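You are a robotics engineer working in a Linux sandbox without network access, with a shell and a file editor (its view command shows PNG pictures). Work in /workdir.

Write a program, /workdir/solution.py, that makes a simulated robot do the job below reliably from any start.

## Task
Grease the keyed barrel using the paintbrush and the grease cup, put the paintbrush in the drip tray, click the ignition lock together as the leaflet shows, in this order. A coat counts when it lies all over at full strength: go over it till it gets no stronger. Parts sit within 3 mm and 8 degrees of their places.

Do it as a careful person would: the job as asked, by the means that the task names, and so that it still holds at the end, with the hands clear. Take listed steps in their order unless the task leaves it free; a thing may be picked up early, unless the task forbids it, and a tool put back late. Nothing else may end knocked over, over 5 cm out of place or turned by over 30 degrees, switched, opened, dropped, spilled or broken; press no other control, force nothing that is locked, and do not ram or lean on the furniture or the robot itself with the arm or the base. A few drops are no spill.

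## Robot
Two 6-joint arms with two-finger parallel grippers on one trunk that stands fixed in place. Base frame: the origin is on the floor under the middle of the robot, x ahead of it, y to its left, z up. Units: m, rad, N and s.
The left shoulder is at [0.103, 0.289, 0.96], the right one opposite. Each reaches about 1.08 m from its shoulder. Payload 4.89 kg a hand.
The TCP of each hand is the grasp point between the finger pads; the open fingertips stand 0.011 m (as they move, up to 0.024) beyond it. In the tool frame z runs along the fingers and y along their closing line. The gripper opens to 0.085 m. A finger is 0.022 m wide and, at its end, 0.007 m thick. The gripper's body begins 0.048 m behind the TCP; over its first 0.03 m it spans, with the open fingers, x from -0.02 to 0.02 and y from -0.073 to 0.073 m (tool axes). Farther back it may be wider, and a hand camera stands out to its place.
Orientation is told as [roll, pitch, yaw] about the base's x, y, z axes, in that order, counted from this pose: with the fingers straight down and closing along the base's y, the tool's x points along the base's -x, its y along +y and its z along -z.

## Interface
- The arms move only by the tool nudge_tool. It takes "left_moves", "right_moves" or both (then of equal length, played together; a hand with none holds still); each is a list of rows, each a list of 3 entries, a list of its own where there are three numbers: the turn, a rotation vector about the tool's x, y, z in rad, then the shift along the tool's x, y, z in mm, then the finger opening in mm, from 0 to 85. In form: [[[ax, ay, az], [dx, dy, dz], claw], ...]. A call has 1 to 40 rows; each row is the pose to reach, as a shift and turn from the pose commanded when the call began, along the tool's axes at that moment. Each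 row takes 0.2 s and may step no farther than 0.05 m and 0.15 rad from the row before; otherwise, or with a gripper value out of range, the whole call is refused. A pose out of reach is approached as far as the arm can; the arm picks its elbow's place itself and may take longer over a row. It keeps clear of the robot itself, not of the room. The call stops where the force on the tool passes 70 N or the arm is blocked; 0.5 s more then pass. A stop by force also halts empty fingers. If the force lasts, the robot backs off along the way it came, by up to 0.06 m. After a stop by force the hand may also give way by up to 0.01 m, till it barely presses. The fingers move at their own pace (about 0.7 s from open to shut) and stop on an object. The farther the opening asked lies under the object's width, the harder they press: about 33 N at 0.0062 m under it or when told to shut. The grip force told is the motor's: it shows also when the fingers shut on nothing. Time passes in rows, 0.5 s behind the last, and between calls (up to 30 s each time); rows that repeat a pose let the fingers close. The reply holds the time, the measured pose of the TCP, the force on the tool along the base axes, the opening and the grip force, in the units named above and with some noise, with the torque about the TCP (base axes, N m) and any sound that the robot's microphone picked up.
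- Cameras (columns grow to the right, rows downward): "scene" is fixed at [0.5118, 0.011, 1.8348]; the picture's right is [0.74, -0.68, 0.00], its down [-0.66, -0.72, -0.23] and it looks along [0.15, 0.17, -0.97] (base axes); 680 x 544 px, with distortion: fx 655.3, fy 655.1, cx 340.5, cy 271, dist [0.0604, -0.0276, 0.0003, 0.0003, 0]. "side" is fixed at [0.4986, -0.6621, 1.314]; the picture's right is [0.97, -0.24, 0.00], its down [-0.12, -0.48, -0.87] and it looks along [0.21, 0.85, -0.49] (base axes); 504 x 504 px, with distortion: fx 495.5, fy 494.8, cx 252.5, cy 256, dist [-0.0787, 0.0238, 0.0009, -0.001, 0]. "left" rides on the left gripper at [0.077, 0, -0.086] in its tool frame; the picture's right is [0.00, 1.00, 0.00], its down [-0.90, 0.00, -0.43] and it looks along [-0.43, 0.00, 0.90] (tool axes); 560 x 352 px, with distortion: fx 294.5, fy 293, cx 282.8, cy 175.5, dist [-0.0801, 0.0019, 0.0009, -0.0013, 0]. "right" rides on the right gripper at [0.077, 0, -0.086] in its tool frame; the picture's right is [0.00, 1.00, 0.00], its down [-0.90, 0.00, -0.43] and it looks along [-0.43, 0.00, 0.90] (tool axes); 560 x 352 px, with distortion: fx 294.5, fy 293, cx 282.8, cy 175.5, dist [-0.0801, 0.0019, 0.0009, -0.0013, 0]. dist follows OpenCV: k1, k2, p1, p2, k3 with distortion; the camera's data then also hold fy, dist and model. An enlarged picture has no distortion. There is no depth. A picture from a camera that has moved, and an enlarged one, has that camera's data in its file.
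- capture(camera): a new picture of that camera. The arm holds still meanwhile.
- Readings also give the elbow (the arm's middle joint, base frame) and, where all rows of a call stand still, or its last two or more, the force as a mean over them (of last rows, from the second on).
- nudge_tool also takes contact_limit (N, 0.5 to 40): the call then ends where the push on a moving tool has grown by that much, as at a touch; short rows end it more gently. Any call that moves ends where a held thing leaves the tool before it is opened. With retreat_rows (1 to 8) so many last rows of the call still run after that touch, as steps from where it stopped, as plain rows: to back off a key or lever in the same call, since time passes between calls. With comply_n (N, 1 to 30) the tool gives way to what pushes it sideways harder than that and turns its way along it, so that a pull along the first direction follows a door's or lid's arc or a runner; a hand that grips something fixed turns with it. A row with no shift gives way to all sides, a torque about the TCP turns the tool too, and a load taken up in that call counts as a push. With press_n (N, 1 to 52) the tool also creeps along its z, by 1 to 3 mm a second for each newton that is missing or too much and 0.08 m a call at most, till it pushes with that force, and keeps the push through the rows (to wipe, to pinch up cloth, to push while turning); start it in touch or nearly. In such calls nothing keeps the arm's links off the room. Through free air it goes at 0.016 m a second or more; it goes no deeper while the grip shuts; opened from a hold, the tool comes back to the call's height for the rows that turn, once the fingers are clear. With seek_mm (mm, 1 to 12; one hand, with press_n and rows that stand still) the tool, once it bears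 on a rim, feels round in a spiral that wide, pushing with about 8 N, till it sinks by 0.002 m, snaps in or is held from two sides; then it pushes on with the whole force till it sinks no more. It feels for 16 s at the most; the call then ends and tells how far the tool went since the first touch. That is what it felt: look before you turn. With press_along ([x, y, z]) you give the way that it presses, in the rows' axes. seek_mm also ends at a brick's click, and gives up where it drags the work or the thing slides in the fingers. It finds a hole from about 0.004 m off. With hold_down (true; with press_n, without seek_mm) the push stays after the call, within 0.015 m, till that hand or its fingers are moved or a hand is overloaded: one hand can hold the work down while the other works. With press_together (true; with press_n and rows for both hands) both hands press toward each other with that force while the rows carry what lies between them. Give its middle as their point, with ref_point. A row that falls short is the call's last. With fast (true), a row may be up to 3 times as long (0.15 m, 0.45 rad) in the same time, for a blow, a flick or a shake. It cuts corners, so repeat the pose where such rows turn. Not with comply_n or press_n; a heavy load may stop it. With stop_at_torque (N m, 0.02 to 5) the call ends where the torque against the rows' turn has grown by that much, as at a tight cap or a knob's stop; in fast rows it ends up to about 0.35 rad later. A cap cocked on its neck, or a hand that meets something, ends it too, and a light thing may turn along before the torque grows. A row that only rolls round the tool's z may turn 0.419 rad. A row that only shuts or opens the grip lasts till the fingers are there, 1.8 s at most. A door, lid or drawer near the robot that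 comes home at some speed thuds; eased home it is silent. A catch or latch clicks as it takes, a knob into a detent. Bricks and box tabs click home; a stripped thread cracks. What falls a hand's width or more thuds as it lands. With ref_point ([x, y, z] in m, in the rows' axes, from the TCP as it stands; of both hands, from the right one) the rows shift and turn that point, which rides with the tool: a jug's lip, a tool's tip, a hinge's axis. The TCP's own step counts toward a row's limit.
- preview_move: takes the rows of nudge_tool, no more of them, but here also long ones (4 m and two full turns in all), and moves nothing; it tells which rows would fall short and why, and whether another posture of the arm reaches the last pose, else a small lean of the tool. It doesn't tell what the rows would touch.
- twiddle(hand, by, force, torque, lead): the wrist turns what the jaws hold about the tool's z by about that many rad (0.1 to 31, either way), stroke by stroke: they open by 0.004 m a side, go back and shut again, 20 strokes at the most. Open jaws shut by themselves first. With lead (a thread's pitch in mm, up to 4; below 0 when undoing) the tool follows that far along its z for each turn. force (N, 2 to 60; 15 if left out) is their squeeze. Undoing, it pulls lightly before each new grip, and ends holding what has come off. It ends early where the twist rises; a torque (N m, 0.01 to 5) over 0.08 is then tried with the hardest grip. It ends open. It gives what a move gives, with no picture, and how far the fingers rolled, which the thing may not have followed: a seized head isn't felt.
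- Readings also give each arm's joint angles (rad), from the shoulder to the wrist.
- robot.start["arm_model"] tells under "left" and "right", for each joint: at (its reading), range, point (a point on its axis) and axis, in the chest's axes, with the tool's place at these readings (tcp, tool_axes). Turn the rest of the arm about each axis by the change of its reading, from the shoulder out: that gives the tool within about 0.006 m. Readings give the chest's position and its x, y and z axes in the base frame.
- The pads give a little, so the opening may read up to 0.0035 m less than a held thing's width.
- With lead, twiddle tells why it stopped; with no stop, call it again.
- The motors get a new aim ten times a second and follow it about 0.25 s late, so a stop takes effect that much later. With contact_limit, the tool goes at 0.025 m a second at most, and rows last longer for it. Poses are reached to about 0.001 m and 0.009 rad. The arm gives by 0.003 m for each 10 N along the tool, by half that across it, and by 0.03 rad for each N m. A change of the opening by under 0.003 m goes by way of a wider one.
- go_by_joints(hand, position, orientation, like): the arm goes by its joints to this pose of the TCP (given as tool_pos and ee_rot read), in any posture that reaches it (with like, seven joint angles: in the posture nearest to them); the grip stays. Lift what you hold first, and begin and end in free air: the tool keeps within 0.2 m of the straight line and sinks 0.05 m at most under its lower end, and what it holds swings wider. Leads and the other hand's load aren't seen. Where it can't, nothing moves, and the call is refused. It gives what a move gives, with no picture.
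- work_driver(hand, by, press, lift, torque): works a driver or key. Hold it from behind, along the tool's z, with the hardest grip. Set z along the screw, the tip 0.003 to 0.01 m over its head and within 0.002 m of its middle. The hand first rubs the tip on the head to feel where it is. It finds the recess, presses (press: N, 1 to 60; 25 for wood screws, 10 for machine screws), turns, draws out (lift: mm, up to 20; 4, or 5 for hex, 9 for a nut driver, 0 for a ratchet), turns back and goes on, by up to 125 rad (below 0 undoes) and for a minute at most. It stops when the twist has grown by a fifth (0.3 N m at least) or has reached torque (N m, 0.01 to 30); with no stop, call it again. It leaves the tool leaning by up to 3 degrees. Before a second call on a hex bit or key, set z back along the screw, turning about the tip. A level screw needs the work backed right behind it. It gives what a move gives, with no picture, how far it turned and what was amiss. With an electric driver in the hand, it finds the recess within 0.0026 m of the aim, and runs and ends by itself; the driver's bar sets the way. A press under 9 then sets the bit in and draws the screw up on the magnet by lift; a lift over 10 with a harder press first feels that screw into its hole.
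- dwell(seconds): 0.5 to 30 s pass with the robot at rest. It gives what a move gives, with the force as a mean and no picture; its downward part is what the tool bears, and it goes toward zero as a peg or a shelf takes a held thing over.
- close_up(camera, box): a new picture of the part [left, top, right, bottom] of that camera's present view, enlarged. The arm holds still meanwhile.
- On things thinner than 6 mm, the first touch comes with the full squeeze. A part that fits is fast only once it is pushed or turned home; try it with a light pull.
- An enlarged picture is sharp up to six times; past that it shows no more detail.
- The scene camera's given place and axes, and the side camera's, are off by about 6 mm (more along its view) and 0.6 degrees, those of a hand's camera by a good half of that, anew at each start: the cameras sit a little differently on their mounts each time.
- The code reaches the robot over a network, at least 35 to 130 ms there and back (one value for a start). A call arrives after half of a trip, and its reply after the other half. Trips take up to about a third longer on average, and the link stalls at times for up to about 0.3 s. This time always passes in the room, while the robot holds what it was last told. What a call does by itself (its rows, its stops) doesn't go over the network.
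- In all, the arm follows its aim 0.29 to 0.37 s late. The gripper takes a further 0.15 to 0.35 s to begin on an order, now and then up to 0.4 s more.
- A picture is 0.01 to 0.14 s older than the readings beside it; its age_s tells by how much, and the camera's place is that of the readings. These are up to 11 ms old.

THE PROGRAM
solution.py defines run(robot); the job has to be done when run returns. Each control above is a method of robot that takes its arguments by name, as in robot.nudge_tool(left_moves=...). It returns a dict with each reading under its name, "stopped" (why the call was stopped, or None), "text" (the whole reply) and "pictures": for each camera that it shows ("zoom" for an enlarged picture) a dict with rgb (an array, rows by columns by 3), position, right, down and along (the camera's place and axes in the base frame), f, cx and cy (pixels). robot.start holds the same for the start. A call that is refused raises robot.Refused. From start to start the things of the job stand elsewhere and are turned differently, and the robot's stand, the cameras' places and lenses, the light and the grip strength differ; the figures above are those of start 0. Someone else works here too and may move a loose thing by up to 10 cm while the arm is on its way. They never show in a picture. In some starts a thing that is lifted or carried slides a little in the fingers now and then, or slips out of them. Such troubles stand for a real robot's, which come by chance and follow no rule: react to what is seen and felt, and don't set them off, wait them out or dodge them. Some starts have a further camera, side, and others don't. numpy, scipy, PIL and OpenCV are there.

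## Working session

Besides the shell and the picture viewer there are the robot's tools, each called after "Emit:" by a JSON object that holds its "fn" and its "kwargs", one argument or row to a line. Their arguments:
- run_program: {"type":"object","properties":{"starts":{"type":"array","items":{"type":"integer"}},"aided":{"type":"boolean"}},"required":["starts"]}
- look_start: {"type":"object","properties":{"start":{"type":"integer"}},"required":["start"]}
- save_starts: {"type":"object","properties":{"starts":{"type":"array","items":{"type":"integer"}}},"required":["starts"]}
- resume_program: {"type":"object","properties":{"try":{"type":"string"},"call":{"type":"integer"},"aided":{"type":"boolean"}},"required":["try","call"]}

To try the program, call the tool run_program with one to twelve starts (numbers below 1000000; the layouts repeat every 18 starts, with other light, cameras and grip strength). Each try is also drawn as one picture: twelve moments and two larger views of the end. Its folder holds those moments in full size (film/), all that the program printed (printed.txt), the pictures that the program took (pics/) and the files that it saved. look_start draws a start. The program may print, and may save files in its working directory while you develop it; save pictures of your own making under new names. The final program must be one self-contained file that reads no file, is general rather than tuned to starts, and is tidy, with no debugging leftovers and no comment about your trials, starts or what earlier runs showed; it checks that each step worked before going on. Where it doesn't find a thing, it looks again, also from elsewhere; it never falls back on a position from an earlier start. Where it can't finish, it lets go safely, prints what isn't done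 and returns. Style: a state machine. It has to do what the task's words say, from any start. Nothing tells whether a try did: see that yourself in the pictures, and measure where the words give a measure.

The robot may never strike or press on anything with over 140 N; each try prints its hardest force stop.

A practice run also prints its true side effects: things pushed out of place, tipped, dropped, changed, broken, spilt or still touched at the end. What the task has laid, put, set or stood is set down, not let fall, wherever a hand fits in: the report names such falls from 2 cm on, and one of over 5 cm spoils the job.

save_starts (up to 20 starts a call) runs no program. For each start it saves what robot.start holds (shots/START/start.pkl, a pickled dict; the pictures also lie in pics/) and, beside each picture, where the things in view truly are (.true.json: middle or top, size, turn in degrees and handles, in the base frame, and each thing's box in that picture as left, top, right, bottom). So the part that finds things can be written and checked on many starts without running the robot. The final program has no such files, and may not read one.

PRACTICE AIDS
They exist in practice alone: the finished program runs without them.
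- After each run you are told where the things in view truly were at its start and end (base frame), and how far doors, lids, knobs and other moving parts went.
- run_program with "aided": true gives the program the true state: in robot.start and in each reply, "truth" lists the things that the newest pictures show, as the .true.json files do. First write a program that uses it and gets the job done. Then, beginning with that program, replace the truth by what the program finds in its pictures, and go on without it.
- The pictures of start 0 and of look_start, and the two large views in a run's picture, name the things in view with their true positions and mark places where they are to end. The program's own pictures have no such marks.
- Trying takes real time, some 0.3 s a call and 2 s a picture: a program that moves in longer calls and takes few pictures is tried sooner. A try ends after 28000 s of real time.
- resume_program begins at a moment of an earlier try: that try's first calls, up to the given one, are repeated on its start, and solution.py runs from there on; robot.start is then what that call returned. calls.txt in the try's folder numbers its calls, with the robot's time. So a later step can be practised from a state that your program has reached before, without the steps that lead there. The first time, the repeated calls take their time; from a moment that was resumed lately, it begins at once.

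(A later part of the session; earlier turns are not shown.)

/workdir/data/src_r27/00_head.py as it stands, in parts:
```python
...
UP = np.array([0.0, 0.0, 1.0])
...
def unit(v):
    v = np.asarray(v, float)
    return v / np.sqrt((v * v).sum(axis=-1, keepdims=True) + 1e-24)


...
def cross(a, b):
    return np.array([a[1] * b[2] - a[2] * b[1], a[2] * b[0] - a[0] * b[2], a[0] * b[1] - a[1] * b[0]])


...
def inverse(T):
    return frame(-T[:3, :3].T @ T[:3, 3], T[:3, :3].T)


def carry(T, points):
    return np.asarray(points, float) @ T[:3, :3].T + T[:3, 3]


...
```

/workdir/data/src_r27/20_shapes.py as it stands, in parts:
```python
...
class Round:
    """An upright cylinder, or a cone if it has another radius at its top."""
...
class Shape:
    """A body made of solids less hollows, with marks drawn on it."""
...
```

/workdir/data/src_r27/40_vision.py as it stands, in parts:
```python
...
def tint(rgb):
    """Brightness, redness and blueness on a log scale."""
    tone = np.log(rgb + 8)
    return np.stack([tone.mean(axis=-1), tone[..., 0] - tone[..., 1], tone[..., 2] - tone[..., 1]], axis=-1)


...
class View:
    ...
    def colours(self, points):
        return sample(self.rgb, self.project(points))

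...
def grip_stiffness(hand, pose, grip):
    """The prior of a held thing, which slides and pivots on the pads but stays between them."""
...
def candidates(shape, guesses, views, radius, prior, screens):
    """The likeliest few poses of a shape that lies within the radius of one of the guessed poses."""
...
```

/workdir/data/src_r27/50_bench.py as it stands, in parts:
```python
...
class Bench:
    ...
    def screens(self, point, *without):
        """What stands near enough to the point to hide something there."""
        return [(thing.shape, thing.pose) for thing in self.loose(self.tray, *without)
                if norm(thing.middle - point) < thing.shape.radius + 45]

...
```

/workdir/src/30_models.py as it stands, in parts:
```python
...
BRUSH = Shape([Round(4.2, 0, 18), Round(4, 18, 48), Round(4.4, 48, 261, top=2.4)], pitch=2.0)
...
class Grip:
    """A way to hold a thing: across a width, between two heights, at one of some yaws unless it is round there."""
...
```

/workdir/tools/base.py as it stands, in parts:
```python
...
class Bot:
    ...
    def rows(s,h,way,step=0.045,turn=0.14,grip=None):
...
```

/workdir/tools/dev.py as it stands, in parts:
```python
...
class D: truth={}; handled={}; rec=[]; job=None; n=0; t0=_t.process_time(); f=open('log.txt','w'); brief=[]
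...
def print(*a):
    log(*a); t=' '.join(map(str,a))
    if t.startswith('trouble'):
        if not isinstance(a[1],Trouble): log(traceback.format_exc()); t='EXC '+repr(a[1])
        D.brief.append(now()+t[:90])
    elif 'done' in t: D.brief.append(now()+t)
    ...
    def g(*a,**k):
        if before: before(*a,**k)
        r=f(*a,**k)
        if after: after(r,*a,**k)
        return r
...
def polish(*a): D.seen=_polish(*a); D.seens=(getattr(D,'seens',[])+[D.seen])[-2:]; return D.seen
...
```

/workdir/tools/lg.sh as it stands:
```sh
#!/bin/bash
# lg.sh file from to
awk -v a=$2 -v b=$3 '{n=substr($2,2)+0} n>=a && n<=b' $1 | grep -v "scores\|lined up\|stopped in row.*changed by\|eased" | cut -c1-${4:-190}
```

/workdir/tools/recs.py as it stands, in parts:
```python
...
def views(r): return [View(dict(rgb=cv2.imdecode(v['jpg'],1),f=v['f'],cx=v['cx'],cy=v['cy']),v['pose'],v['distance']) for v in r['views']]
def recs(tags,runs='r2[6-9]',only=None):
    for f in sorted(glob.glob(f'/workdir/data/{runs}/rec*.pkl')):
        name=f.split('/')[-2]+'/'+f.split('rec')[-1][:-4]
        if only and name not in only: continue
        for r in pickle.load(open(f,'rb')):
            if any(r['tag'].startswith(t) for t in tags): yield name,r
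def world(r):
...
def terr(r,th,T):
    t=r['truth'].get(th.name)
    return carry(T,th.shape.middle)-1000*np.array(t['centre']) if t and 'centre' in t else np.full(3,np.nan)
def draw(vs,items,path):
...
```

View /workdir/tmp/m.jpg

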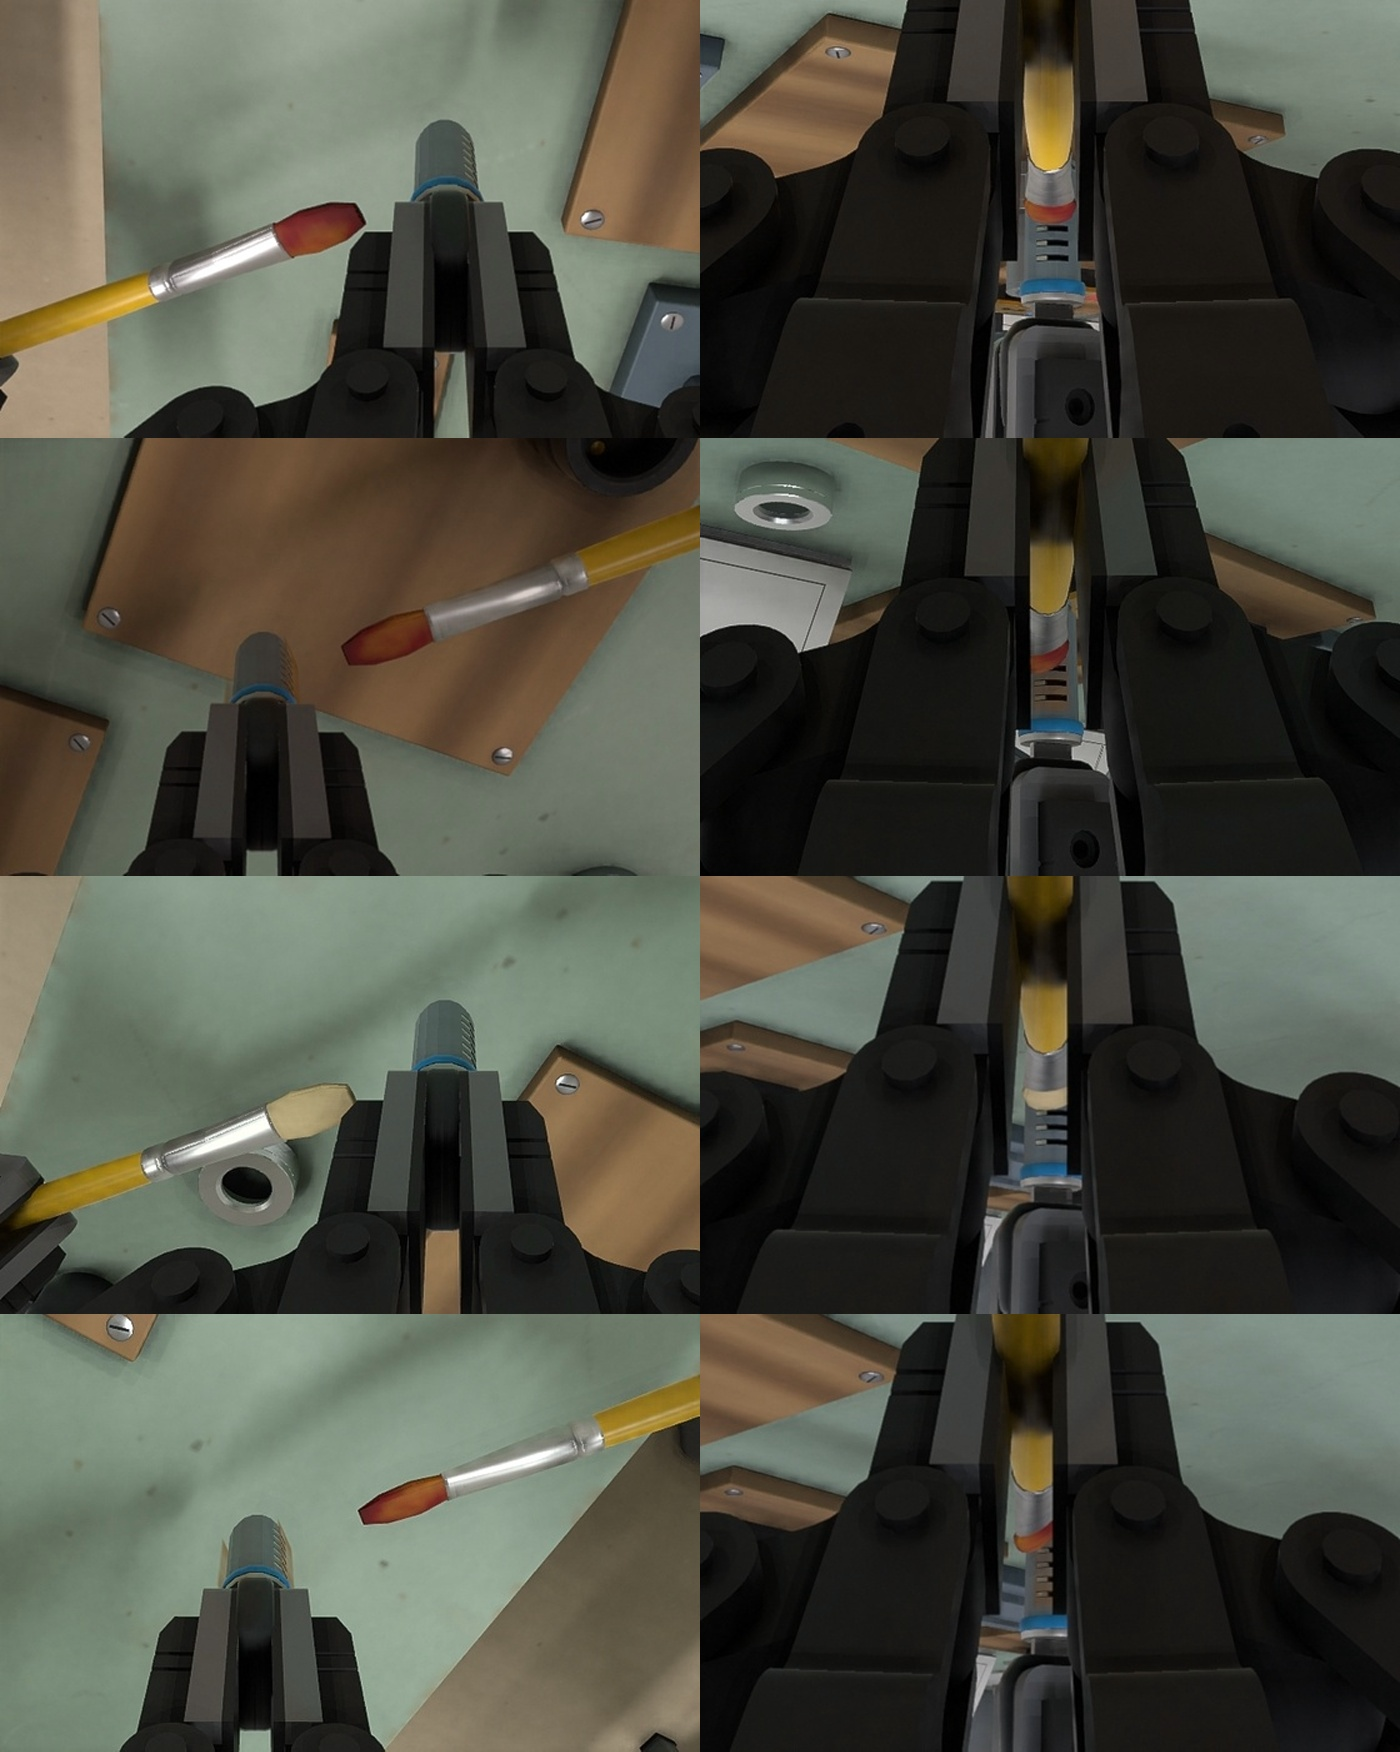

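```bash
cd /workdir; tools/lg.sh data/r28/log24.txt 85 330 | cut -c1-200; grep -h "feel right" data/r2[78]/log*.txt | grep "t10[0-9]\|t1[0-9] \|t[0-9] " | head -70 | cut -c1-150
```

```text
 256.2 #86      feel right free [-123.9   42.8   40.8] t90 y-0 F[ 0.1 -1.   0.6] left [-0.6 -0.3  0.2]
 262.8 #89      feel right touched [-125.4   42.5   26. ] t90 y0 F[-0.7 -0.2  0.5] left [ -0.1  -0.1 -11.1]
 262.8 #89      let go right w=7.9
 266.7 #92     267 s  SURVEY
 297.0 #104    inspect keyed barrel [-124.3  249.8   -0.2] t0 y121 s0.63 raw0.63 guess[-123.3  246.3   29.2] | err[-0.2 -0.3 -0.9] Tt0 Ty-150.0
 297.0 #104    297 s  TAKE_BARREL
 297.0 #104    grip keyed barrel left c0.1 w6.4 a0 z40 lean0 goal [-124.2  250.4   -0.1] t0 y-180
 306.3 #106    refine keyed barrel [-124.5  249.5   -0.2] t0 y121 s0.65 d[-0.2 -0.2  0. ][-0.   0.   0.2] | err[-0.4 -0.5 -0.9] Tt0 Ty-150.0
 315.2 #112    gripped w=6.4 f=27
 316.6 #113  trouble: the keyed barrel slipped out of the left hand
 316.6 #113    317 s  RECOVER
 317.6 #114      ~ ['stopped in row 2 (left hand): the held thing left the tool; the commanded pose is now the measured one']
 319.0 #115    319 s  SURVEY
 336.9 #126    inspect keyed barrel [-120.7  251.9    9.5] t93 y124 s0.53 raw0.53 guess[-95.2 263.7  18. ] | err[ 0.2 -0.2  0.7] Tt94 Ty-33.0
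 336.9 #126    337 s  TAKE_BARREL
 336.9 #126    grip keyed barrel left c4.7 w13.6 a65 z13 lean28 goal [-124.2  250.4   -0.1] t0 y102
 352.2 #128    refine keyed barrel [-120.5  252.     9.5] t93 y124 s0.56 d[0.2 0.1 0. ][ 0.1 -0.1 -0.1] | err[ 0.4 -0.1  0.8] Tt94 Ty-33.0
 359.1 #132    gripped w=12.9 f=28
 367.6 #135     feel left free [-123.1  251.9    6.5] t0 y102 F[-0.5 -1.2  0.3] left [-1.1 -1.5  1.4]
 373.4 #138    weigh keyed barrel [-122.5  251.6    7.2] t1 y101 s0.51 v2 tool d[-0.9 -0.1  0.3][1.1 1.  0.5] | err[-0.   0.6  0.5] Tt1 Ty-168.0
 379.9 #142     feel left touched [-123.3  250.6    1.3] t0 y102 F[0.5 0.5 0.1] left [ -0.7  -0.1 -11.3]
 379.9 #142     let go left w=12.9
 400.0 #150    inspect keyed barrel [-123.6  251.     0.2] t0 y103 s0.66 raw0.66 guess[-123.5  250.6   30.7] | err[ 0.4 -0.1 -0.5] Tt0 Ty-167.0
 400.0 #150    grip keyed barrel left c0.1 w6.4 a0 z40 lean0 goal [-124.2  250.4   -0.1] t0 y-180
 409.4 #152    refine keyed barrel [-123.4  251.3    0.2] t0 y104 s0.65 d[ 0.2  0.2 -0. ][-0.   0.1  0.9] | err[ 0.6  0.2 -0.5] Tt0 Ty-167.0
 418.4 #158    gripped w=6.6 f=27
 419.8 #159    420 s  TAKE_BRUSH
 419.8 #159    grip paintbrush right c4.7 w8.0 a60 z84 lean30 goal [115.6  42.6  22.9] t90 y-8
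 426.9 #161    refine paintbrush [-124.6   41.9   25.1] t90 y-0 s0.65 d[ 0.3 -0.6  0. ][-0.2  0.  -0.2] | err[-0.5 -0.7 -0.4] Tt6 Ty90.0
 434.9 #166    gripped w=7.7 f=28
 436.3 #167    436 s  GREASE
 436.3 #167    spot [-124.2  250.4   61.9]
 444.7 #170    refine grease cup [ -33.  -175.    -0.1] t0 y-2 s0.53 d[-0.4  0.6  0.1][-0.1  0.   0. ] | err[ 1.   1.1 -0.2] Tt0 Ty-10.0
 449.8 #172     feel right free [ -33.4 -174.8   45. ] t18 y40 F[-1.   0.8  0.9] left [0.3 0.  0.9]
 452.1 #173     feel right touched [ -33.5 -174.5   39. ] t18 y40 F[ 0.6 -0.6 -0.1] left [  0.4  -0.3 -13.1]
 462.9 #179    weigh paintbrush [-137.   233.4   63.8] t91 y-39 s0.52 v2 tool d[-0.7 -0.9 -1.3][ 0.  -1.   0.8] | err[-0.9 -0.2 -0.8] Tt6 Ty52.0
 462.9 #179    weigh keyed barrel [-124.   251.4   45.1] t0 y119 s0.61 v2 tool d[ 0.1  0.1 -1.2][-0.1  0.2  0. ] | err[-0.2  0.3  1.4] Tt0 Ty-151.0
 470.6 #183     press 1 {'rows': 10, 'hold_down': True} [-128.3  245.    61.9] t90 y-38 F[-0.5 -2.1 -0.8]
 494.6 #190    weigh paintbrush [-138.1  233.1   62. ] t91 y-38 s0.49 v2 tool d[-0.2  0.4 -0.4][-0.  -0.4 -0.2] | err[-1.3 -1.  -1.4] Tt7 Ty52.0
 494.6 #190    weigh keyed barrel [-122.7  248.6   44.2] t1 y-61 s0.65 v2 tool d[ 1.4 -0.3 -0.2][0.2 1.  0.1] | err[-0.  -0.9  1.4] Tt0 Ty29.0
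 502.3 #194     press 1 {'rows': 10, 'hold_down': True} [-127.9  244.4   62.2] t90 y-38 F[ 0.4  0.5 -0.6]
 522.8 #201    weigh keyed barrel [-125.4  251.3   43. ] t1 y-42 s0.60 v2 tool d[-1.3  0.1  0.3][-0.1 -1.  -0. ] | err[-0.1 -0.1  1.3] Tt1 Ty48.0
 522.8 #202    strength -1 [[0, 0, 0, 0, 1, 1], [14, 17, 16, 17, 17, 17]]
 533.0 #206    weigh keyed barrel [-124.7  250.4   44.5] t0 y138 s0.60 v2 tool d[ 0.2 -0.  -0.1][ 0.1 -0.1 -0. ] | err[0.3 0.5 0.8] Tt0 Ty-132.0
 533.0 #207    strength 1 [[-3, -2, -2, -2, -2, -2], [11, 12, 13, 12, 11, 11]]
 533.0 #207    533 s  GREASE
 533.0 #207    spot [-124.2  250.4   61.9]
 547.5 #210    refine grease cup [ -33.  -175.1   -0. ] t0 y-2 s0.50 d[ 0.  -0.1  0.1][-0.2 -0.   0. ] | err[ 0.9  1.1 -0.1] Tt0 Ty-10.0
 552.3 #212     feel right free [ -33.2 -174.    46.2] t18 y40 F[-0.2  0.5  1.2] left [ 0.3 -0.9 -0.2]
 554.8 #213     feel right touched [ -33.  -174.5   39.5] t18 y40 F[0.5 0.2 0.8] left [  0.1  -0.4 -13.5]
 565.5 #219    weigh paintbrush [-136.1  234.    62. ] t90 y-39 s0.49 v2 tool d[-0.1 -0.1  0. ][0.  0.3 0.2] | err[-1.4 -0.1 -1.3] Tt16 Ty52.0
 565.5 #219    weigh keyed barrel [-124.3  249.6   44.8] t0 y-61 s0.52 v2 tool d[ 0.7  0.1 -0.4][-0.1 -0.  -0. ] | err[ 0.7 -1.3  3.1] Tt0 Ty29.0
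 572.2 #222     press 1 {'rows': 10, 'hold_down': True} [-127.6  245.1   62. ] t90 y-38 F[-1.  -1.   0.1]
 576.4 #223      ~ ['stopped in row 18 (left hand): the held thing left the tool; the commanded pose is now the measured one']
 576.4 #223  trouble: the keyed barrel slipped out of the left hand
 576.4 #223    576 s  RECOVER
 590.7 #228     feel right free [-124.8   43.1   41.2] t90 y0 F[ 0.9 -0.3 -0.6] left [-0.5 -0.6 -0. ]
 595.9 #230     feel right touched [-124.4   42.6   26.1] t90 y-0 F[-1.2  0.3 -0.7] left [ -0.1  -0.1 -10.9]
 595.9 #230     let go right w=7.7
 599.9 #233    600 s  SURVEY
 618.0 #244    inspect keyed barrel [-94.3 252.6   8.3] t92 y-55 s0.55 raw0.55 guess[-68.8 263.5  18. ] | err[-0.2  0.4  0.2] Tt94 Ty92.0
 618.0 #244    618 s  TAKE_BARREL
 618.0 #244    grip keyed barrel left c5.5 w13.6 a65 z18 lean27 goal [-124.2  250.4   -0.1] t0 y-109
 630.4 #246    refine keyed barrel [-93.9 252.6   8.3] t92 y-55 s0.52 d[ 0.4 -0.   0. ][ 0.1 -0.1 -0.3] | err[0.2 0.2 0.3] Tt94 Ty92.0
 639.2 #252    gripped w=14.2 f=28
 647.9 #255     feel left free [-124.9  249.8    7.6] t0 y-110 F[0.2 0.9 0.1] left [0.7 0.6 0.2]
 653.6 #258    weigh keyed barrel [-126.   249.9    7.8] t1 y-110 s0.36 v2 tool d[ 0.4  0.2 -1. ][-0.   1.1  0.1] | err[ 0.5 -0.2  0.1] Tt2 Ty172.0
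 663.5 #262     feel left touched [-124.9  251.3    0.6] t0 y-109 F[0.6 0.2 1.2] left [  0.8  -0.7 -10.6]
 663.5 #262     let go left w=14.2
 683.8 #270    inspect keyed barrel [-124.8  251.7   -0.3] t0 y83 s0.63 raw0.63 guess[-125.   251.2   30. ] | err[ 0.  -0.4 -1.1] Tt0 Ty173.0
 683.8 #270    grip keyed barrel left c0.1 w6.4 a0 z40 lean0 goal [-124.2  250.4   -0.1] t0 y0
 690.5 #272    refine keyed barrel [-125.2  251.5   -0.3] t0 y84 s0.64 d[-0.3 -0.2  0. ][-0.3 -0.1  1.1] | err[-0.4 -0.5 -1. ] Tt0 Ty173.0
 697.6 #276    gripped w=6.4 f=27
 699.0 #277    699 s  TAKE_BRUSH
 699.0 #277    grip paintbrush right c4.7 w8.0 a60 z84 lean30 goal [115.6  42.6  22.9] t90 y-8
 706.8 #279    refine paintbrush [-124.3   42.3   25.1] t90 y-0 s0.67 d[ 0.6 -0.2  0. ][-0.2  0.  -0.2] | err[-0.3 -1.3 -0.4] Tt20 Ty90.0
 715.6 #285    gripped w=7.0 f=28
 717.2 #286    717 s  GREASE
 717.2 #286    spot [-124.2  250.4   61.9]
 729.2 #289    refine grease cup [ -33.1 -175.     0.1] t0 y-2 s0.53 d[-0.2  0.1  0.1][-0.1  0.  -0. ] | err[ 0.8  1.2 -0. ] Tt0 Ty-10.0
 734.2 #291     feel right free [ -32.4 -175.5   46. ] t18 y40 F[-0.4  0.3 -0.3] left [-0.4  0.6  0. ]
 736.8 #292     feel right touched [ -32.8 -175.4   39. ] t18 y40 F[ 0.  -1.1  0.9] left [  0.    0.5 -13. ]
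 747.7 #298    weigh paintbrush [-136.5  234.2   63.7] t90 y-39 s0.45 v2 tool d[-0.7 -1.2 -0.1][ 0.  -0.1  0.8] | err[-0.6 -0.3 -0.2] Tt22 Ty51.0
 747.7 #298    weigh keyed barrel [-124.   251.3   46.4] t1 y-61 s0.59 v2 tool d[ 0.6  0.3 -2.1][-0.3  0.9 -0.1] | err[-0.   0.8  1.6] Tt1 Ty30.0
 756.5 #303     press 1 {'rows': 10, 'hold_down': True} [-129.1  244.6   61.5] t90 y-38 F[-0.4 -0.2  0.4]
 758.9 #304      ~ ['stopped in row 9 (left hand): the held thing left the tool; the commanded pose is now the measured one']
 758.9 #304  trouble: the keyed barrel slipped out of the left hand
 758.9 #304    759 s  RECOVER
 771.9 #309     feel right free [-124.5   42.3   40.1] t90 y-0 F[ 0.1  0.3 -0.3] left [-0.2  0.2  0.9]
 777.2 #311     feel right touched [-124.3   42.5   25.7] t90 y-0 F[0.  0.1 0.5] left [ -0.4  -0.  -10.6]
 777.2 #311     let go right w=7.0
 780.8 #314    781 s  SURVEY
 799.5 #325    inspect keyed barrel [-116.7  247.4    7.3] t93 y-100 s0.55 raw0.55 guess[-148.   245.3   18. ] | err[ 0.3  0.6 -1.4] Tt94 Ty180.0
 799.5 #325    800 s  TAKE_BARREL
 799.5 #325    grip keyed barrel left c3.5 w13.6 a95 z19 lean2 goal [-124.2  250.4    7.3] t90 y-90
 824.7 #327    refine keyed barrel [-117.2  247.2    7.3] t93 y-100 s0.55 d[-0.5 -0.2  0.1][ 0.   0.  -0.1] | err[-0.1  0.5 -1.3] Tt94 Ty180.0
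 235.3 #83      feel right free [  -5.1 -197.7   47.1] t18 y43 F[ 0.1 -0.2 -0.9] left [ 0.7  0.2 -1.1]
 238.2 #84      feel right touched [  -3.9 -197.8   38.4] t18 y43 F[-0.5  0.3  2.1] left [ -0.5   0.3 -12.4]
 567.6 #195     feel right free [  -4.2 -197.1   45.5] t18 y43 F[ 0.5  0.3 -0.4] left [ 0.  -0.4  0.6]
 570.0 #196     feel right touched [  -4.5 -197.5   40.2] t18 y43 F[ 0.3 -0.6  0.8] left [  0.4   0.1 -14.1]
 873.1 #328     feel right free [  -4.6 -197.5   45.7] t18 y43 F[-0.9 -0.4 -0.1] left [ 0.7 -0.2  0.4]
 875.5 #329     feel right touched [  -4.3 -197.4   40. ] t18 y43 F[ 0.1 -0.1  1.4] left [  0.3  -0.2 -13.9]
 976.4 #369     feel right free [  -4.5 -197.7   46.6] t18 y42 F[-0.4 -0.2  0. ] left [ 0.   0.2 -0.4]
 978.9 #370     feel right touched [  -4.7 -197.4   39.8] t18 y42 F[ 0.9 -0.5  0.8] left [  0.    0.1 -13.5]
1127.9 #433     feel right free [  -4.8 -197.    46. ] t18 y43 F[-0.1 -0.4  0. ] left [-0.  -0.6  0.3]
1130.7 #434     feel right touched [  -4.2 -197.2   38.5] t18 y43 F[ 0.2 -0.4  0.3] left [ -0.6  -0.4 -12.2]
1307.2 #512     feel right free [ 0.2 -0.5 26.7] t0 y0 F[ 0.7 -0.1 -0.3] left [-0.2  0.6 -0.7]
1317.5 #517     feel right touched [-0.7 -0.6 10.4] t0 y0 F[ 0.8  0.1 -0.2] left [ 0.9  0.4 -3.3]
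1567.7 #646     feel right free [ 0.3 -0.6 79.1] t0 y-60 F[-0.3 -0.4  0.3] left [-0.2  0.6 -0.1]
1580.6 #653     feel right touched [ 0.3 -0.4 64.2] t0 y-59 F[-0.3 -0.2  2. ] left [-0.7 -0.3 -4.2]
1629.0 #681     feel right free [-0.3  0.9 84.7] t0 y0 F[0.3 0.  0.4] left [ 0.3 -1.  -1.7]
1641.8 #687     feel right touched [-1.4  0.9 60.1] t0 y1 F[-0.2  0.7 -2.7] left [  1.   -1.  -24.1]
 238.6 #85      feel right free [ -31.5 -212.6   48. ] t18 y37 F[ 0.1  0.5 -1. ] left [-0.3 -0.7 -2.2]
 241.5 #86      feel right touched [ -31.7 -212.5   39.6] t18 y37 F[-0.2  0.6  0.1] left [ -0.1  -0.8 -13.8]
 374.8 #143     feel right free [ -32.3 -213.4   46.5] t18 y38 F[-0.4 -0.3 -0.2] left [ 0.2 -0.1 -0.6]
 377.4 #144     feel right touched [ -32.6 -212.4   38.7] t18 y38 F[-0.8 -0.6  0.8] left [  0.5  -1.1 -12.8]
 472.4 #182     feel right free [ -31.6 -211.9   46.6] t18 y37 F[-0.5 -0.2  0.3] left [-0.2 -1.1 -0.5]
 475.0 #183     feel right touched [ -31.2 -213.1   39.1] t18 y37 F[ 0.1 -0.7  1.1] left [ -0.6   0.1 -13. ]
1652.5 #647     feel right free [ -24.2 -181.4   45.5] t18 y41 F[0.2 0.8 0.4] left [-0.  -0.3  0.4]
1654.7 #648     feel right touched [ -24.1 -181.5   40.3] t18 y41 F[ 0.1 -0.4  0.3] left [ -0.1  -0.2 -14.4]
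1815.0 #715     feel right free [ -25.1 -182.    46.2] t18 y41 F[-0.6  0.9 -1.2] left [ 0.1 -0.1 -0.2]
1817.6 #716     feel right touched [ -25.  -181.9   39.8] t18 y41 F[-0.5  0.1  1.2] left [ -0.   -0.2 -13.8]
1916.8 #755     feel right free [ -24.1 -182.1   46.3] t18 y41 F[-0.4  0.5  1. ] left [-0.5  0.2 -0.3]
1919.2 #756     feel right touched [ -24.2 -181.8   39.6] t18 y41 F[ 0.3 -0.3 -0.1] left [ -0.4  -0.1 -13.6]
2109.4 #823     feel right free [ -23.9 -182.8   45.9] t18 y41 F[ 0.9 -0.2  0.6] left [-0.5  0.2  0.2]
2112.0 #824     feel right touched [ -24.  -182.4   38.6] t18 y41 F[-0.4 -0.1 -0.1] left [ -0.4  -0.2 -12.5]
 227.2 #83      feel right free [ -23.5 -169.3   45.9] t18 y34 F[ 0.8 -0.2 -0.1] left [-0.5 -0.2 -0.3]
 229.7 #84      feel right touched [ -23.8 -169.9   39.4] t18 y34 F[-0.2 -0.5  0.9] left [ -0.2   0.4 -13.8]
 371.8 #139     feel right free [-125.5  145.5    8.2] t0 y90 F[-0.7  0.2  0. ] left [ 0.4 -0.7 -0.2]
 383.8 #146     feel right touched [-125.1  145.2    0.3] t0 y90 F[0.5 0.7 0.4] left [  0.   -0.2 -10.3]
 537.7 #212     feel right free [ -23.4 -170.4   45.2] t18 y34 F[ 0.   0.4 -0.3] left [-0.4  0.2  0.2]
 540.0 #213     feel right touched [ -23.8 -170.1   39.8] t18 y34 F[ 0.1 -0.6  0.2] left [  0.1  -0.  -14.4]
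 747.7 #299     feel right free [ -24.1 -169.9   44.7] t18 y34 F[ 0.2 -0.4  0.1] left [-0.  -0.2  0.7]
 749.6 #300     feel right touched [ -24.2 -169.8   41.4] t18 y34 F[-0.5 -0.7  1.3] left [  0.1  -0.3 -16. ]
 232.4 #85      feel right free [  -9.7 -174.5   45.7] t18 y46 F[-0.6 -0.2 -0.3] left [-0.   0.7 -0. ]
 235.0 #86      feel right touched [  -8.8 -174.    39.2] t18 y46 F[-0.4 -0.1  0.3] left [ -0.8   0.2 -13.5]
 336.4 #126     feel right free [ -11.3 -172.2   46.3] t18 y47 F[ 0.5  0.  -1.1] left [-0.  -0.2 -0.5]
 339.3 #127     feel right touched [ -11.  -172.2   38.2] t18 y47 F[-0.2  0.4  0.3] left [ -0.   -0.2 -12.5]
 573.5 #236     feel right free [-0.4 -0.9 44.6] t0 y-15 F[ 0.7  0.  -0.5] left [ 0.6  0.7 -0.6]
 585.1 #242     feel right touched [-0.6 -0.8 24.4] t0 y-16 F[-0.4  0.2  0.6] left [ 0.3  0.6 -3.4]
 834.9 #368     feel right free [-0.4 -0.4 83.2] t0 y-0 F[-0.1  0.1 -0.4] left [ 0.5  0.2 -0.2]
 848.0 #374     feel right touched [ 0.4 -0.2 54.5] t0 y-1 F[-0.4  0.1 -0.9] left [  0.3  -0.2 -18.5]
 235.3 #85      feel right free [  -3.7 -167.6   45.9] t18 y38 F[-0.7  0.5 -0.1] left [ 0.1 -0.1  0.2]
 237.4 #86      feel right touched [  -3.6 -168.5   40.1] t18 y38 F[0.5 0.8 0.7] left [ -0.    0.8 -14. ]
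 404.1 #154     feel right free [  -4.1 -168.7   45.8] t18 y38 F[-0.6 -0.6  0.3] left [0.3 0.8 0.4]
 406.6 #155     feel right touched [  -3.3 -167.6   38.7] t18 y38 F[0.3 0.7 1.1] left [ -0.5  -0.2 -12.5]
 509.7 #195     feel right free [  -4.4 -167.8   44.4] t18 y37 F[-0.4  0.1  0.2] left [ 0.4 -0.4  1.8]
 511.8 #196     feel right touched [  -4.4 -168.7   39.3] t18 y37 F[-0.2  0.6  0.7] left [  0.4   0.5 -13.1]
 760.5 #312     feel right free [ 0.4 -0.5 42.2] t0 y-15 F[0.1 0.3 1.2] left [-0.3  0.6 -0.2]
 773.0 #319     feel right touched [-0.2  0.5 23.9] t0 y-16 F[ 0.9  0.3 -0.8] left [-0.6 -0.3 -2.9]
1005.7 #446     feel right free [ 0.6  0.8 83. ] t0 y0 F[ 0.1  1.  -0.1] left [-0.7 -0.8  0. ]
1018.1 #451     feel right touched [-0.8  0.9 54.8] t0 y-1 F[ 0.8 -0.6 -0.9] left [  0.3  -0.1 -18.8]
 233.8 #82      feel right free [  -9.8 -186.6   46.8] t18 y43 F[-0.6 -0.1 -0.3] left [ 0.5 -2.  -0.9]
 236.6 #83      feel right touched [  -9.6 -186.8   39.5] t18 y43 F[-0.2 -0.4  1.2] left [  0.5  -1.8 -13.7]
 445.4 #163     feel right free [ -10.8 -189.7   46.5] t18 y43 F[ 0.2 -0.2 -0.8] left [ 0.6  0.5 -0.5]
 447.9 #164     feel right touched [ -11.  -189.6   40.2] t18 y43 F[-0.3  0.8  1.3] left [  0.8   0.4 -14.2]
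 247.9 #83      feel right free [  -7.2 -169.4   45.1] t18 y34 F[-0.1 -0.5 -0.4] left [-0.1  0.1  0.6]
 250.0 #84      feel right touched [  -7.3 -168.4   40.3] t18 y34 F[ 0.  -0.3 -0.2] left [  0.   -0.9 -14.6]
 354.4 #125     feel right free [  -7.1 -170.6   45. ] t18 y34 F[-0.4  1.3  0.8] left [0.1 1.7 0.7]
 356.8 #126     feel right touched [  -7.6 -169.5   38.9] t18 y34 F[ 0.6  0.1 -0.1] left [  0.6   0.6 -13.2]
 544.0 #207     feel right free [-0.7  0.1 26.7] t0 y0 F[ 0.7 -0.4 -0.4] left [ 0.6 -0.4 -0.7]
 556.2 #214     feel right touched [ 0.2  0.4 10.6] t0 y-0 F[0.7 0.6 0.2] left [-0.4 -0.6 -3.6]
 413.7 #153     feel right free [ -42.6 -194.    46.2] t18 y36 F[-0.3 -0.1  0. ] left [ 0.4  0.1 -0.4]
 416.1 #154     feel right touched [ -41.8 -193.9   39.6] t18 y36 F[0.  0.  0.3] left [ -0.4   0.  -13.8]
 634.1 #246     feel right free [ -42.7 -194.4   46.3] t18 y36 F[-0.2 -1.  -0.2] left [ 0.5 -0.2 -0.6]
 636.5 #247     feel right touched [ -41.2 -194.3   39.1] t18 y36 F[ 0.5 -0.4  0.5] left [ -0.9  -0.4 -13.4]
```

```bash
cd /workdir; export OMP_NUM_THREADS=1; cat > tmp/t54.py <<'E'
exec(open('/workdir/tools/recs.py').read())
last=None
for k,(name,r) in enumerate(recs(['wei_rush'],runs='r2[78]')):
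    b,E,th=world(r); vs=views(r); v=vs[0]
    pts=carry(r['guess'],[(x,y,z) for x in (-1,1) for y in (-1,1) for z in range(5,14)])
    t=np.median(tint(v.colours(pts)),axis=0)
    if name!=last: print(); print(name,end=': ')
    last=name
    print(f"#{r['n']}:{t[1]:.2f}",end=' ')
E
python3 tmp/t54.py; echo; grep -h "strength" data/r28/log*.txt | cut -c1-110 | head -80
```

```text
r27/0: #90:0.56 #101:0.47 #202:0.57 #213:0.64 #335:0.57 #347:0.69 #376:0.57 #388:0.56 #440:0.56 #451:0.57 
r27/1: #92:0.57 #150:0.65 #161:0.45 #189:0.55 #201:0.57 
r27/11: #654:0.74 #664:0.44 #722:0.58 #733:0.61 #762:0.62 #772:0.57 #830:0.59 #841:0.61 
r27/13: #90:0.81 #102:0.55 #219:0.68 #230:0.85 #306:0.44 
r27/15: #92:0.69 #104:0.41 #133:0.57 #145:0.77 
r27/16: #92:0.70 #103:0.44 #161:0.73 #173:0.61 #202:0.59 #213:0.25 
r27/3: #89:0.82 #100:0.46 #170:0.67 #181:0.89 
r28/20: #90:0.75 #102:0.47 #132:0.62 #144:0.80 
r28/23: #160:0.63 #172:0.62 #253:0.61 #310:0.61 #322:0.70 #372:0.68 #428:0.61 #439:0.71 #469:0.70 #479:0.61 
r28/24: #179:0.09 #190:0.09 #219:0.56 #298:0.63 #405:0.55 #461:0.51 #472:0.42 #537:0.68 #547:0.58 #576:0.57 #626:0.67 #685:0.75 #697:-0.07 
r28/25: #89:0.63 #99:0.54 #128:0.66 #138:0.59 
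r28/26: #87:0.64 #97:0.60 #125:0.70 #136:0.63 
r28/27: #91:0.56 #102:0.53 #132:0.56 #143:0.54 
r28/28: #90:0.64 #100:0.43 #128:0.57 #139:0.20 
r28/29: #140:0.60 #152:0.52 #182:0.75 #192:0.59 
r28/30: #90:0.54 #101:0.48 #130:0.61 #142:0.54 
r28/31: #91:0.70 #103:0.45 #133:0.60 #145:0.65 
r28/32: #88:0.75 #100:0.43 #171:0.57 #183:0.83 #243:0.81 #319:0.55 #330:0.80 
r28/35: #91:0.65 #101:0.40 #129:0.30 #140:0.30 
 322.3 #114    strength -1 [[65, 54, 41, 42, 46, 62], [55, 47, 41, 43, 43, 55]]
 332.4 #119    strength 1 [[63, 51, 44, 42, 52, 64], [61, 48, 43, 42, 47, 58]]
 428.7 #157    strength 1 [[62, 49, 42, 43, 50, 63], [61, 48, 43, 41, 47, 56]]
 438.8 #162    strength -1 [[64, 55, 41, 41, 45, 61], [54, 46, 41, 42, 42, 54]]
1085.0 #452    strength -1 [[68, 57, 48, 47, 54, 67], [62, 50, 43, 42, 46, 55]]
1094.5 #457    strength 1 [[70, 59, 47, 47, 50, 65], [60, 49, 42, 41, 42, 52]]
1181.7 #490    strength 1 [[71, 60, 46, 45, 50, 65], [61, 52, 43, 42, 42, 52]]
1191.0 #495    strength -1 [[69, 59, 48, 47, 53, 67], [63, 51, 43, 42, 46, 56]]
 522.8 #202    strength -1 [[0, 0, 0, 0, 1, 1], [14, 17, 16, 17, 17, 17]]
 533.0 #207    strength 1 [[-3, -2, -2, -2, -2, -2], [11, 12, 13, 12, 11, 11]]
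1184.6 #484    strength 1 [[64, 52, 42, 42, 47, 60], [61, 50, 41, 42, 47, 58]]
1374.8 #559    strength 1 [[66, 54, 43, 43, 49, 63], [63, 52, 45, 43, 46, 56]]
1384.8 #564    strength -1 [[65, 55, 41, 42, 46, 61], [61, 51, 43, 43, 45, 56]]
1731.4 #709    strength -1 [[66, 55, 42, 43, 46, 62], [59, 50, 42, 43, 46, 56]]
1741.2 #714    strength 1 [[66, 56, 44, 44, 48, 61], [62, 51, 44, 43, 46, 58]]
 311.7 #111    strength -1 [[61, 51, 41, 40, 48, 61], [57, 44, 37, 36, 41, 51]]
 321.9 #116    strength 1 [[66, 54, 42, 43, 48, 61], [57, 46, 38, 37, 40, 51]]
 414.8 #151    strength 1 [[67, 56, 43, 43, 47, 61], [56, 46, 38, 37, 39, 49]]
 424.7 #156    strength -1 [[63, 53, 42, 41, 48, 60], [57, 45, 37, 36, 41, 51]]
 295.6 #108    strength -1 [[66, 55, 45, 45, 50, 62], [63, 51, 42, 41, 45, 55]]
 305.4 #113    strength 1 [[69, 59, 46, 47, 51, 64], [61, 51, 43, 41, 43, 53]]
 396.3 #148    strength 1 [[69, 58, 45, 45, 49, 63], [61, 51, 43, 42, 44, 54]]
 405.9 #153    strength -1 [[67, 56, 46, 46, 50, 63], [62, 51, 42, 41, 44, 55]]
 306.8 #115    strength -1 [[63, 52, 41, 41, 48, 61], [57, 44, 37, 36, 41, 51]]
 316.7 #120    strength 1 [[66, 57, 44, 46, 51, 63], [57, 47, 39, 38, 42, 52]]
 408.5 #154    strength 1 [[66, 56, 43, 44, 49, 63], [57, 47, 39, 39, 42, 53]]
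 418.3 #159    strength -1 [[65, 53, 43, 43, 51, 64], [58, 45, 38, 37, 44, 54]]
 311.6 #111    strength -1 [[66, 56, 43, 44, 48, 63], [60, 48, 39, 38, 42, 53]]
 321.5 #116    strength 1 [[67, 55, 41, 42, 46, 59], [60, 49, 40, 38, 40, 51]]
 444.6 #165    strength -1 [[63, 49, 42, 40, 49, 61], [54, 41, 36, 35, 40, 50]]
 454.0 #170    strength 1 [[66, 56, 40, 41, 45, 58], [57, 46, 36, 36, 39, 50]]
 545.5 #205    strength 1 [[66, 54, 42, 43, 46, 61], [58, 46, 37, 37, 40, 52]]
 555.0 #210    strength -1 [[64, 50, 41, 40, 48, 59], [52, 41, 35, 34, 39, 49]]
 306.3 #113    strength -1 [[70, 56, 46, 48, 53, 66], [63, 51, 45, 43, 46, 56]]
 316.0 #118    strength 1 [[71, 60, 46, 47, 50, 64], [64, 52, 43, 44, 46, 57]]
 410.0 #155    strength 1 [[69, 61, 47, 46, 50, 65], [63, 52, 43, 42, 45, 55]]
 419.8 #160    strength -1 [[69, 57, 45, 47, 53, 65], [63, 51, 44, 43, 46, 55]]
 313.7 #116    strength -1 [[63, 53, 39, 40, 43, 60], [58, 48, 40, 40, 42, 54]]
 323.3 #121    strength 1 [[66, 53, 44, 44, 52, 64], [57, 45, 41, 39, 45, 56]]
 413.8 #158    strength 1 [[65, 52, 43, 44, 52, 64], [58, 47, 42, 40, 44, 55]]
 423.7 #163    strength -1 [[66, 57, 44, 43, 46, 62], [61, 50, 42, 41, 43, 56]]
 313.3 #111    strength -1 [[70, 58, 47, 48, 52, 65], [68, 56, 48, 48, 52, 63]]
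 323.3 #116    strength 1 [[69, 57, 46, 47, 56, 69], [65, 53, 47, 45, 50, 59]]
 515.7 #194    strength 1 [[67, 53, 45, 46, 54, 66], [63, 51, 45, 45, 51, 60]]
 860.2 #341    strength 1 [[68, 58, 47, 46, 52, 65], [67, 55, 47, 47, 52, 62]]
 869.9 #346    strength -1 [[71, 61, 47, 49, 52, 68], [65, 56, 48, 47, 50, 61]]
 311.8 #112    strength -1 [[62, 53, 37, 39, 41, 56], [49, 40, 32, 33, 32, 43]]
 321.4 #117    strength 1 [[64, 53, 41, 41, 47, 61], [59, 47, 37, 36, 41, 52]]
 406.2 #151    strength 1 [[66, 54, 42, 42, 48, 63], [59, 47, 38, 38, 41, 53]]
 415.7 #156    strength -1 [[64, 56, 39, 41, 43, 58], [52, 43, 35, 35, 36, 47]]
```

```bash
cd /workdir; export OMP_NUM_THREADS=1; cat > tmp/t55.py <<'E'
exec(open('/workdir/tools/recs.py').read())
data=[]
seat0=None
for name,r in recs(['ref_rush','wei_rush'],runs='r2[78]'):
    if r['tag']=='ref_rush': seat0=None; continue
    hand=r['arms'][1][0]
    if seat0 is None: seat0=inverse(hand)@r['guess']
    data.append((name,r,seat0))
data=data[::2]
V={'old':BRUSH,
 'taper':Shape([Round(2.2,0,8,top=4.1),Round(4.1,8,18),Round(3.9,18,48),Round(4.4,48,261,top=2.4)],pitch=2.0),
 'cone':Shape([Round(2.6,0,18,top=4.6),Round(3.9,18,48),Round(4.4,48,261,top=2.4)],pitch=2.0),
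 'thin':Shape([Round(2.2,0,8,top=3.8),Round(3.8,8,18,top=3.2),Round(3.6,18,48,top=4),Round(3.7,48,100,top=4.1),Round(4.1,100,261,top=2.4)],pitch=1.3)}
G=Grip(8,83,110,roll=0.008)
for key in sys.argv[1:]:
    sh=V[key]; rows=[]; ims=[]
    for name,r,seat0 in data:
        b,E,th=world(r); vs=views(r); hand=r['arms'][1][0]; g=hand@seat0; th.shape=sh
        sc=E.screens(carry(g,sh.middle),th); prior=grip_stiffness(hand,g,G)
        s=polish(th,[g,*candidates(sh,[g],vs,8,prior,sc)],vs,prior,sc); T=s.pose
        d=T[:3,3]-g[:3,3]; ax=g[:3,2]; lat=unit(cross(UP,ax))
        rows.append([d@ax,d@lat,d[2],100*s.score,terr(r,th,T)@ax,terr(r,th,T)@lat,terr(r,th,T)[2]])
        if len(rows)%15==1: ims.append(draw(vs,[(sh,T,sc)],None))
    R=np.array(rows); print(key,'mean',R.mean(0),'sd',R.std(0),'max',np.abs(R).max(0),'minscore',np.sort(R[:,3])[:5],flush=True)
    cv2.imwrite(f'tmp/m_{key}.jpg',np.vstack(ims[:3]))
E
(python3 tmp/t55.py old taper & python3 tmp/t55.py cone thin; wait)
```

```text
cone mean [-0.9  0.2  1.4 49.2  0.5  0.1  0.4] sd [1.  0.8 2.1 4.8 1.  0.7 1.7] max [ 4.   3.   8.2 57.7  2.5  2.2  5.4] minscore [34.3 38.7 39.9 40.8 42.1]
old mean [-0.8  0.2  1.5 47.7  0.7  0.1  0.4] sd [1.  0.7 1.8 5.4 1.  0.5 1.6] max [ 3.2  2.8  6.  56.2  3.   1.6  4.9] minscore [28.8 34.2 37.7 39.  40.1]
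taper mean [-1.   0.2  1.8 39.5  0.4  0.2  0.3] sd [1.3 0.8 2.4 6.6 1.3 0.6 2.1] max [ 7.2  2.4  7.9 50.1  5.5  2.4  5.9] minscore [16.9 24.5 26.1 28.1 30.3]
thin mean [-0.9  0.2  1.8 42.2  0.5  0.1  0.9] sd [1.8 0.9 2.5 6.  1.8 0.8 1.7] max [ 6.7  3.8  8.  52.2  6.   2.3  5.2] minscore [27.9 28.  28.8 29.4 34.2]
```

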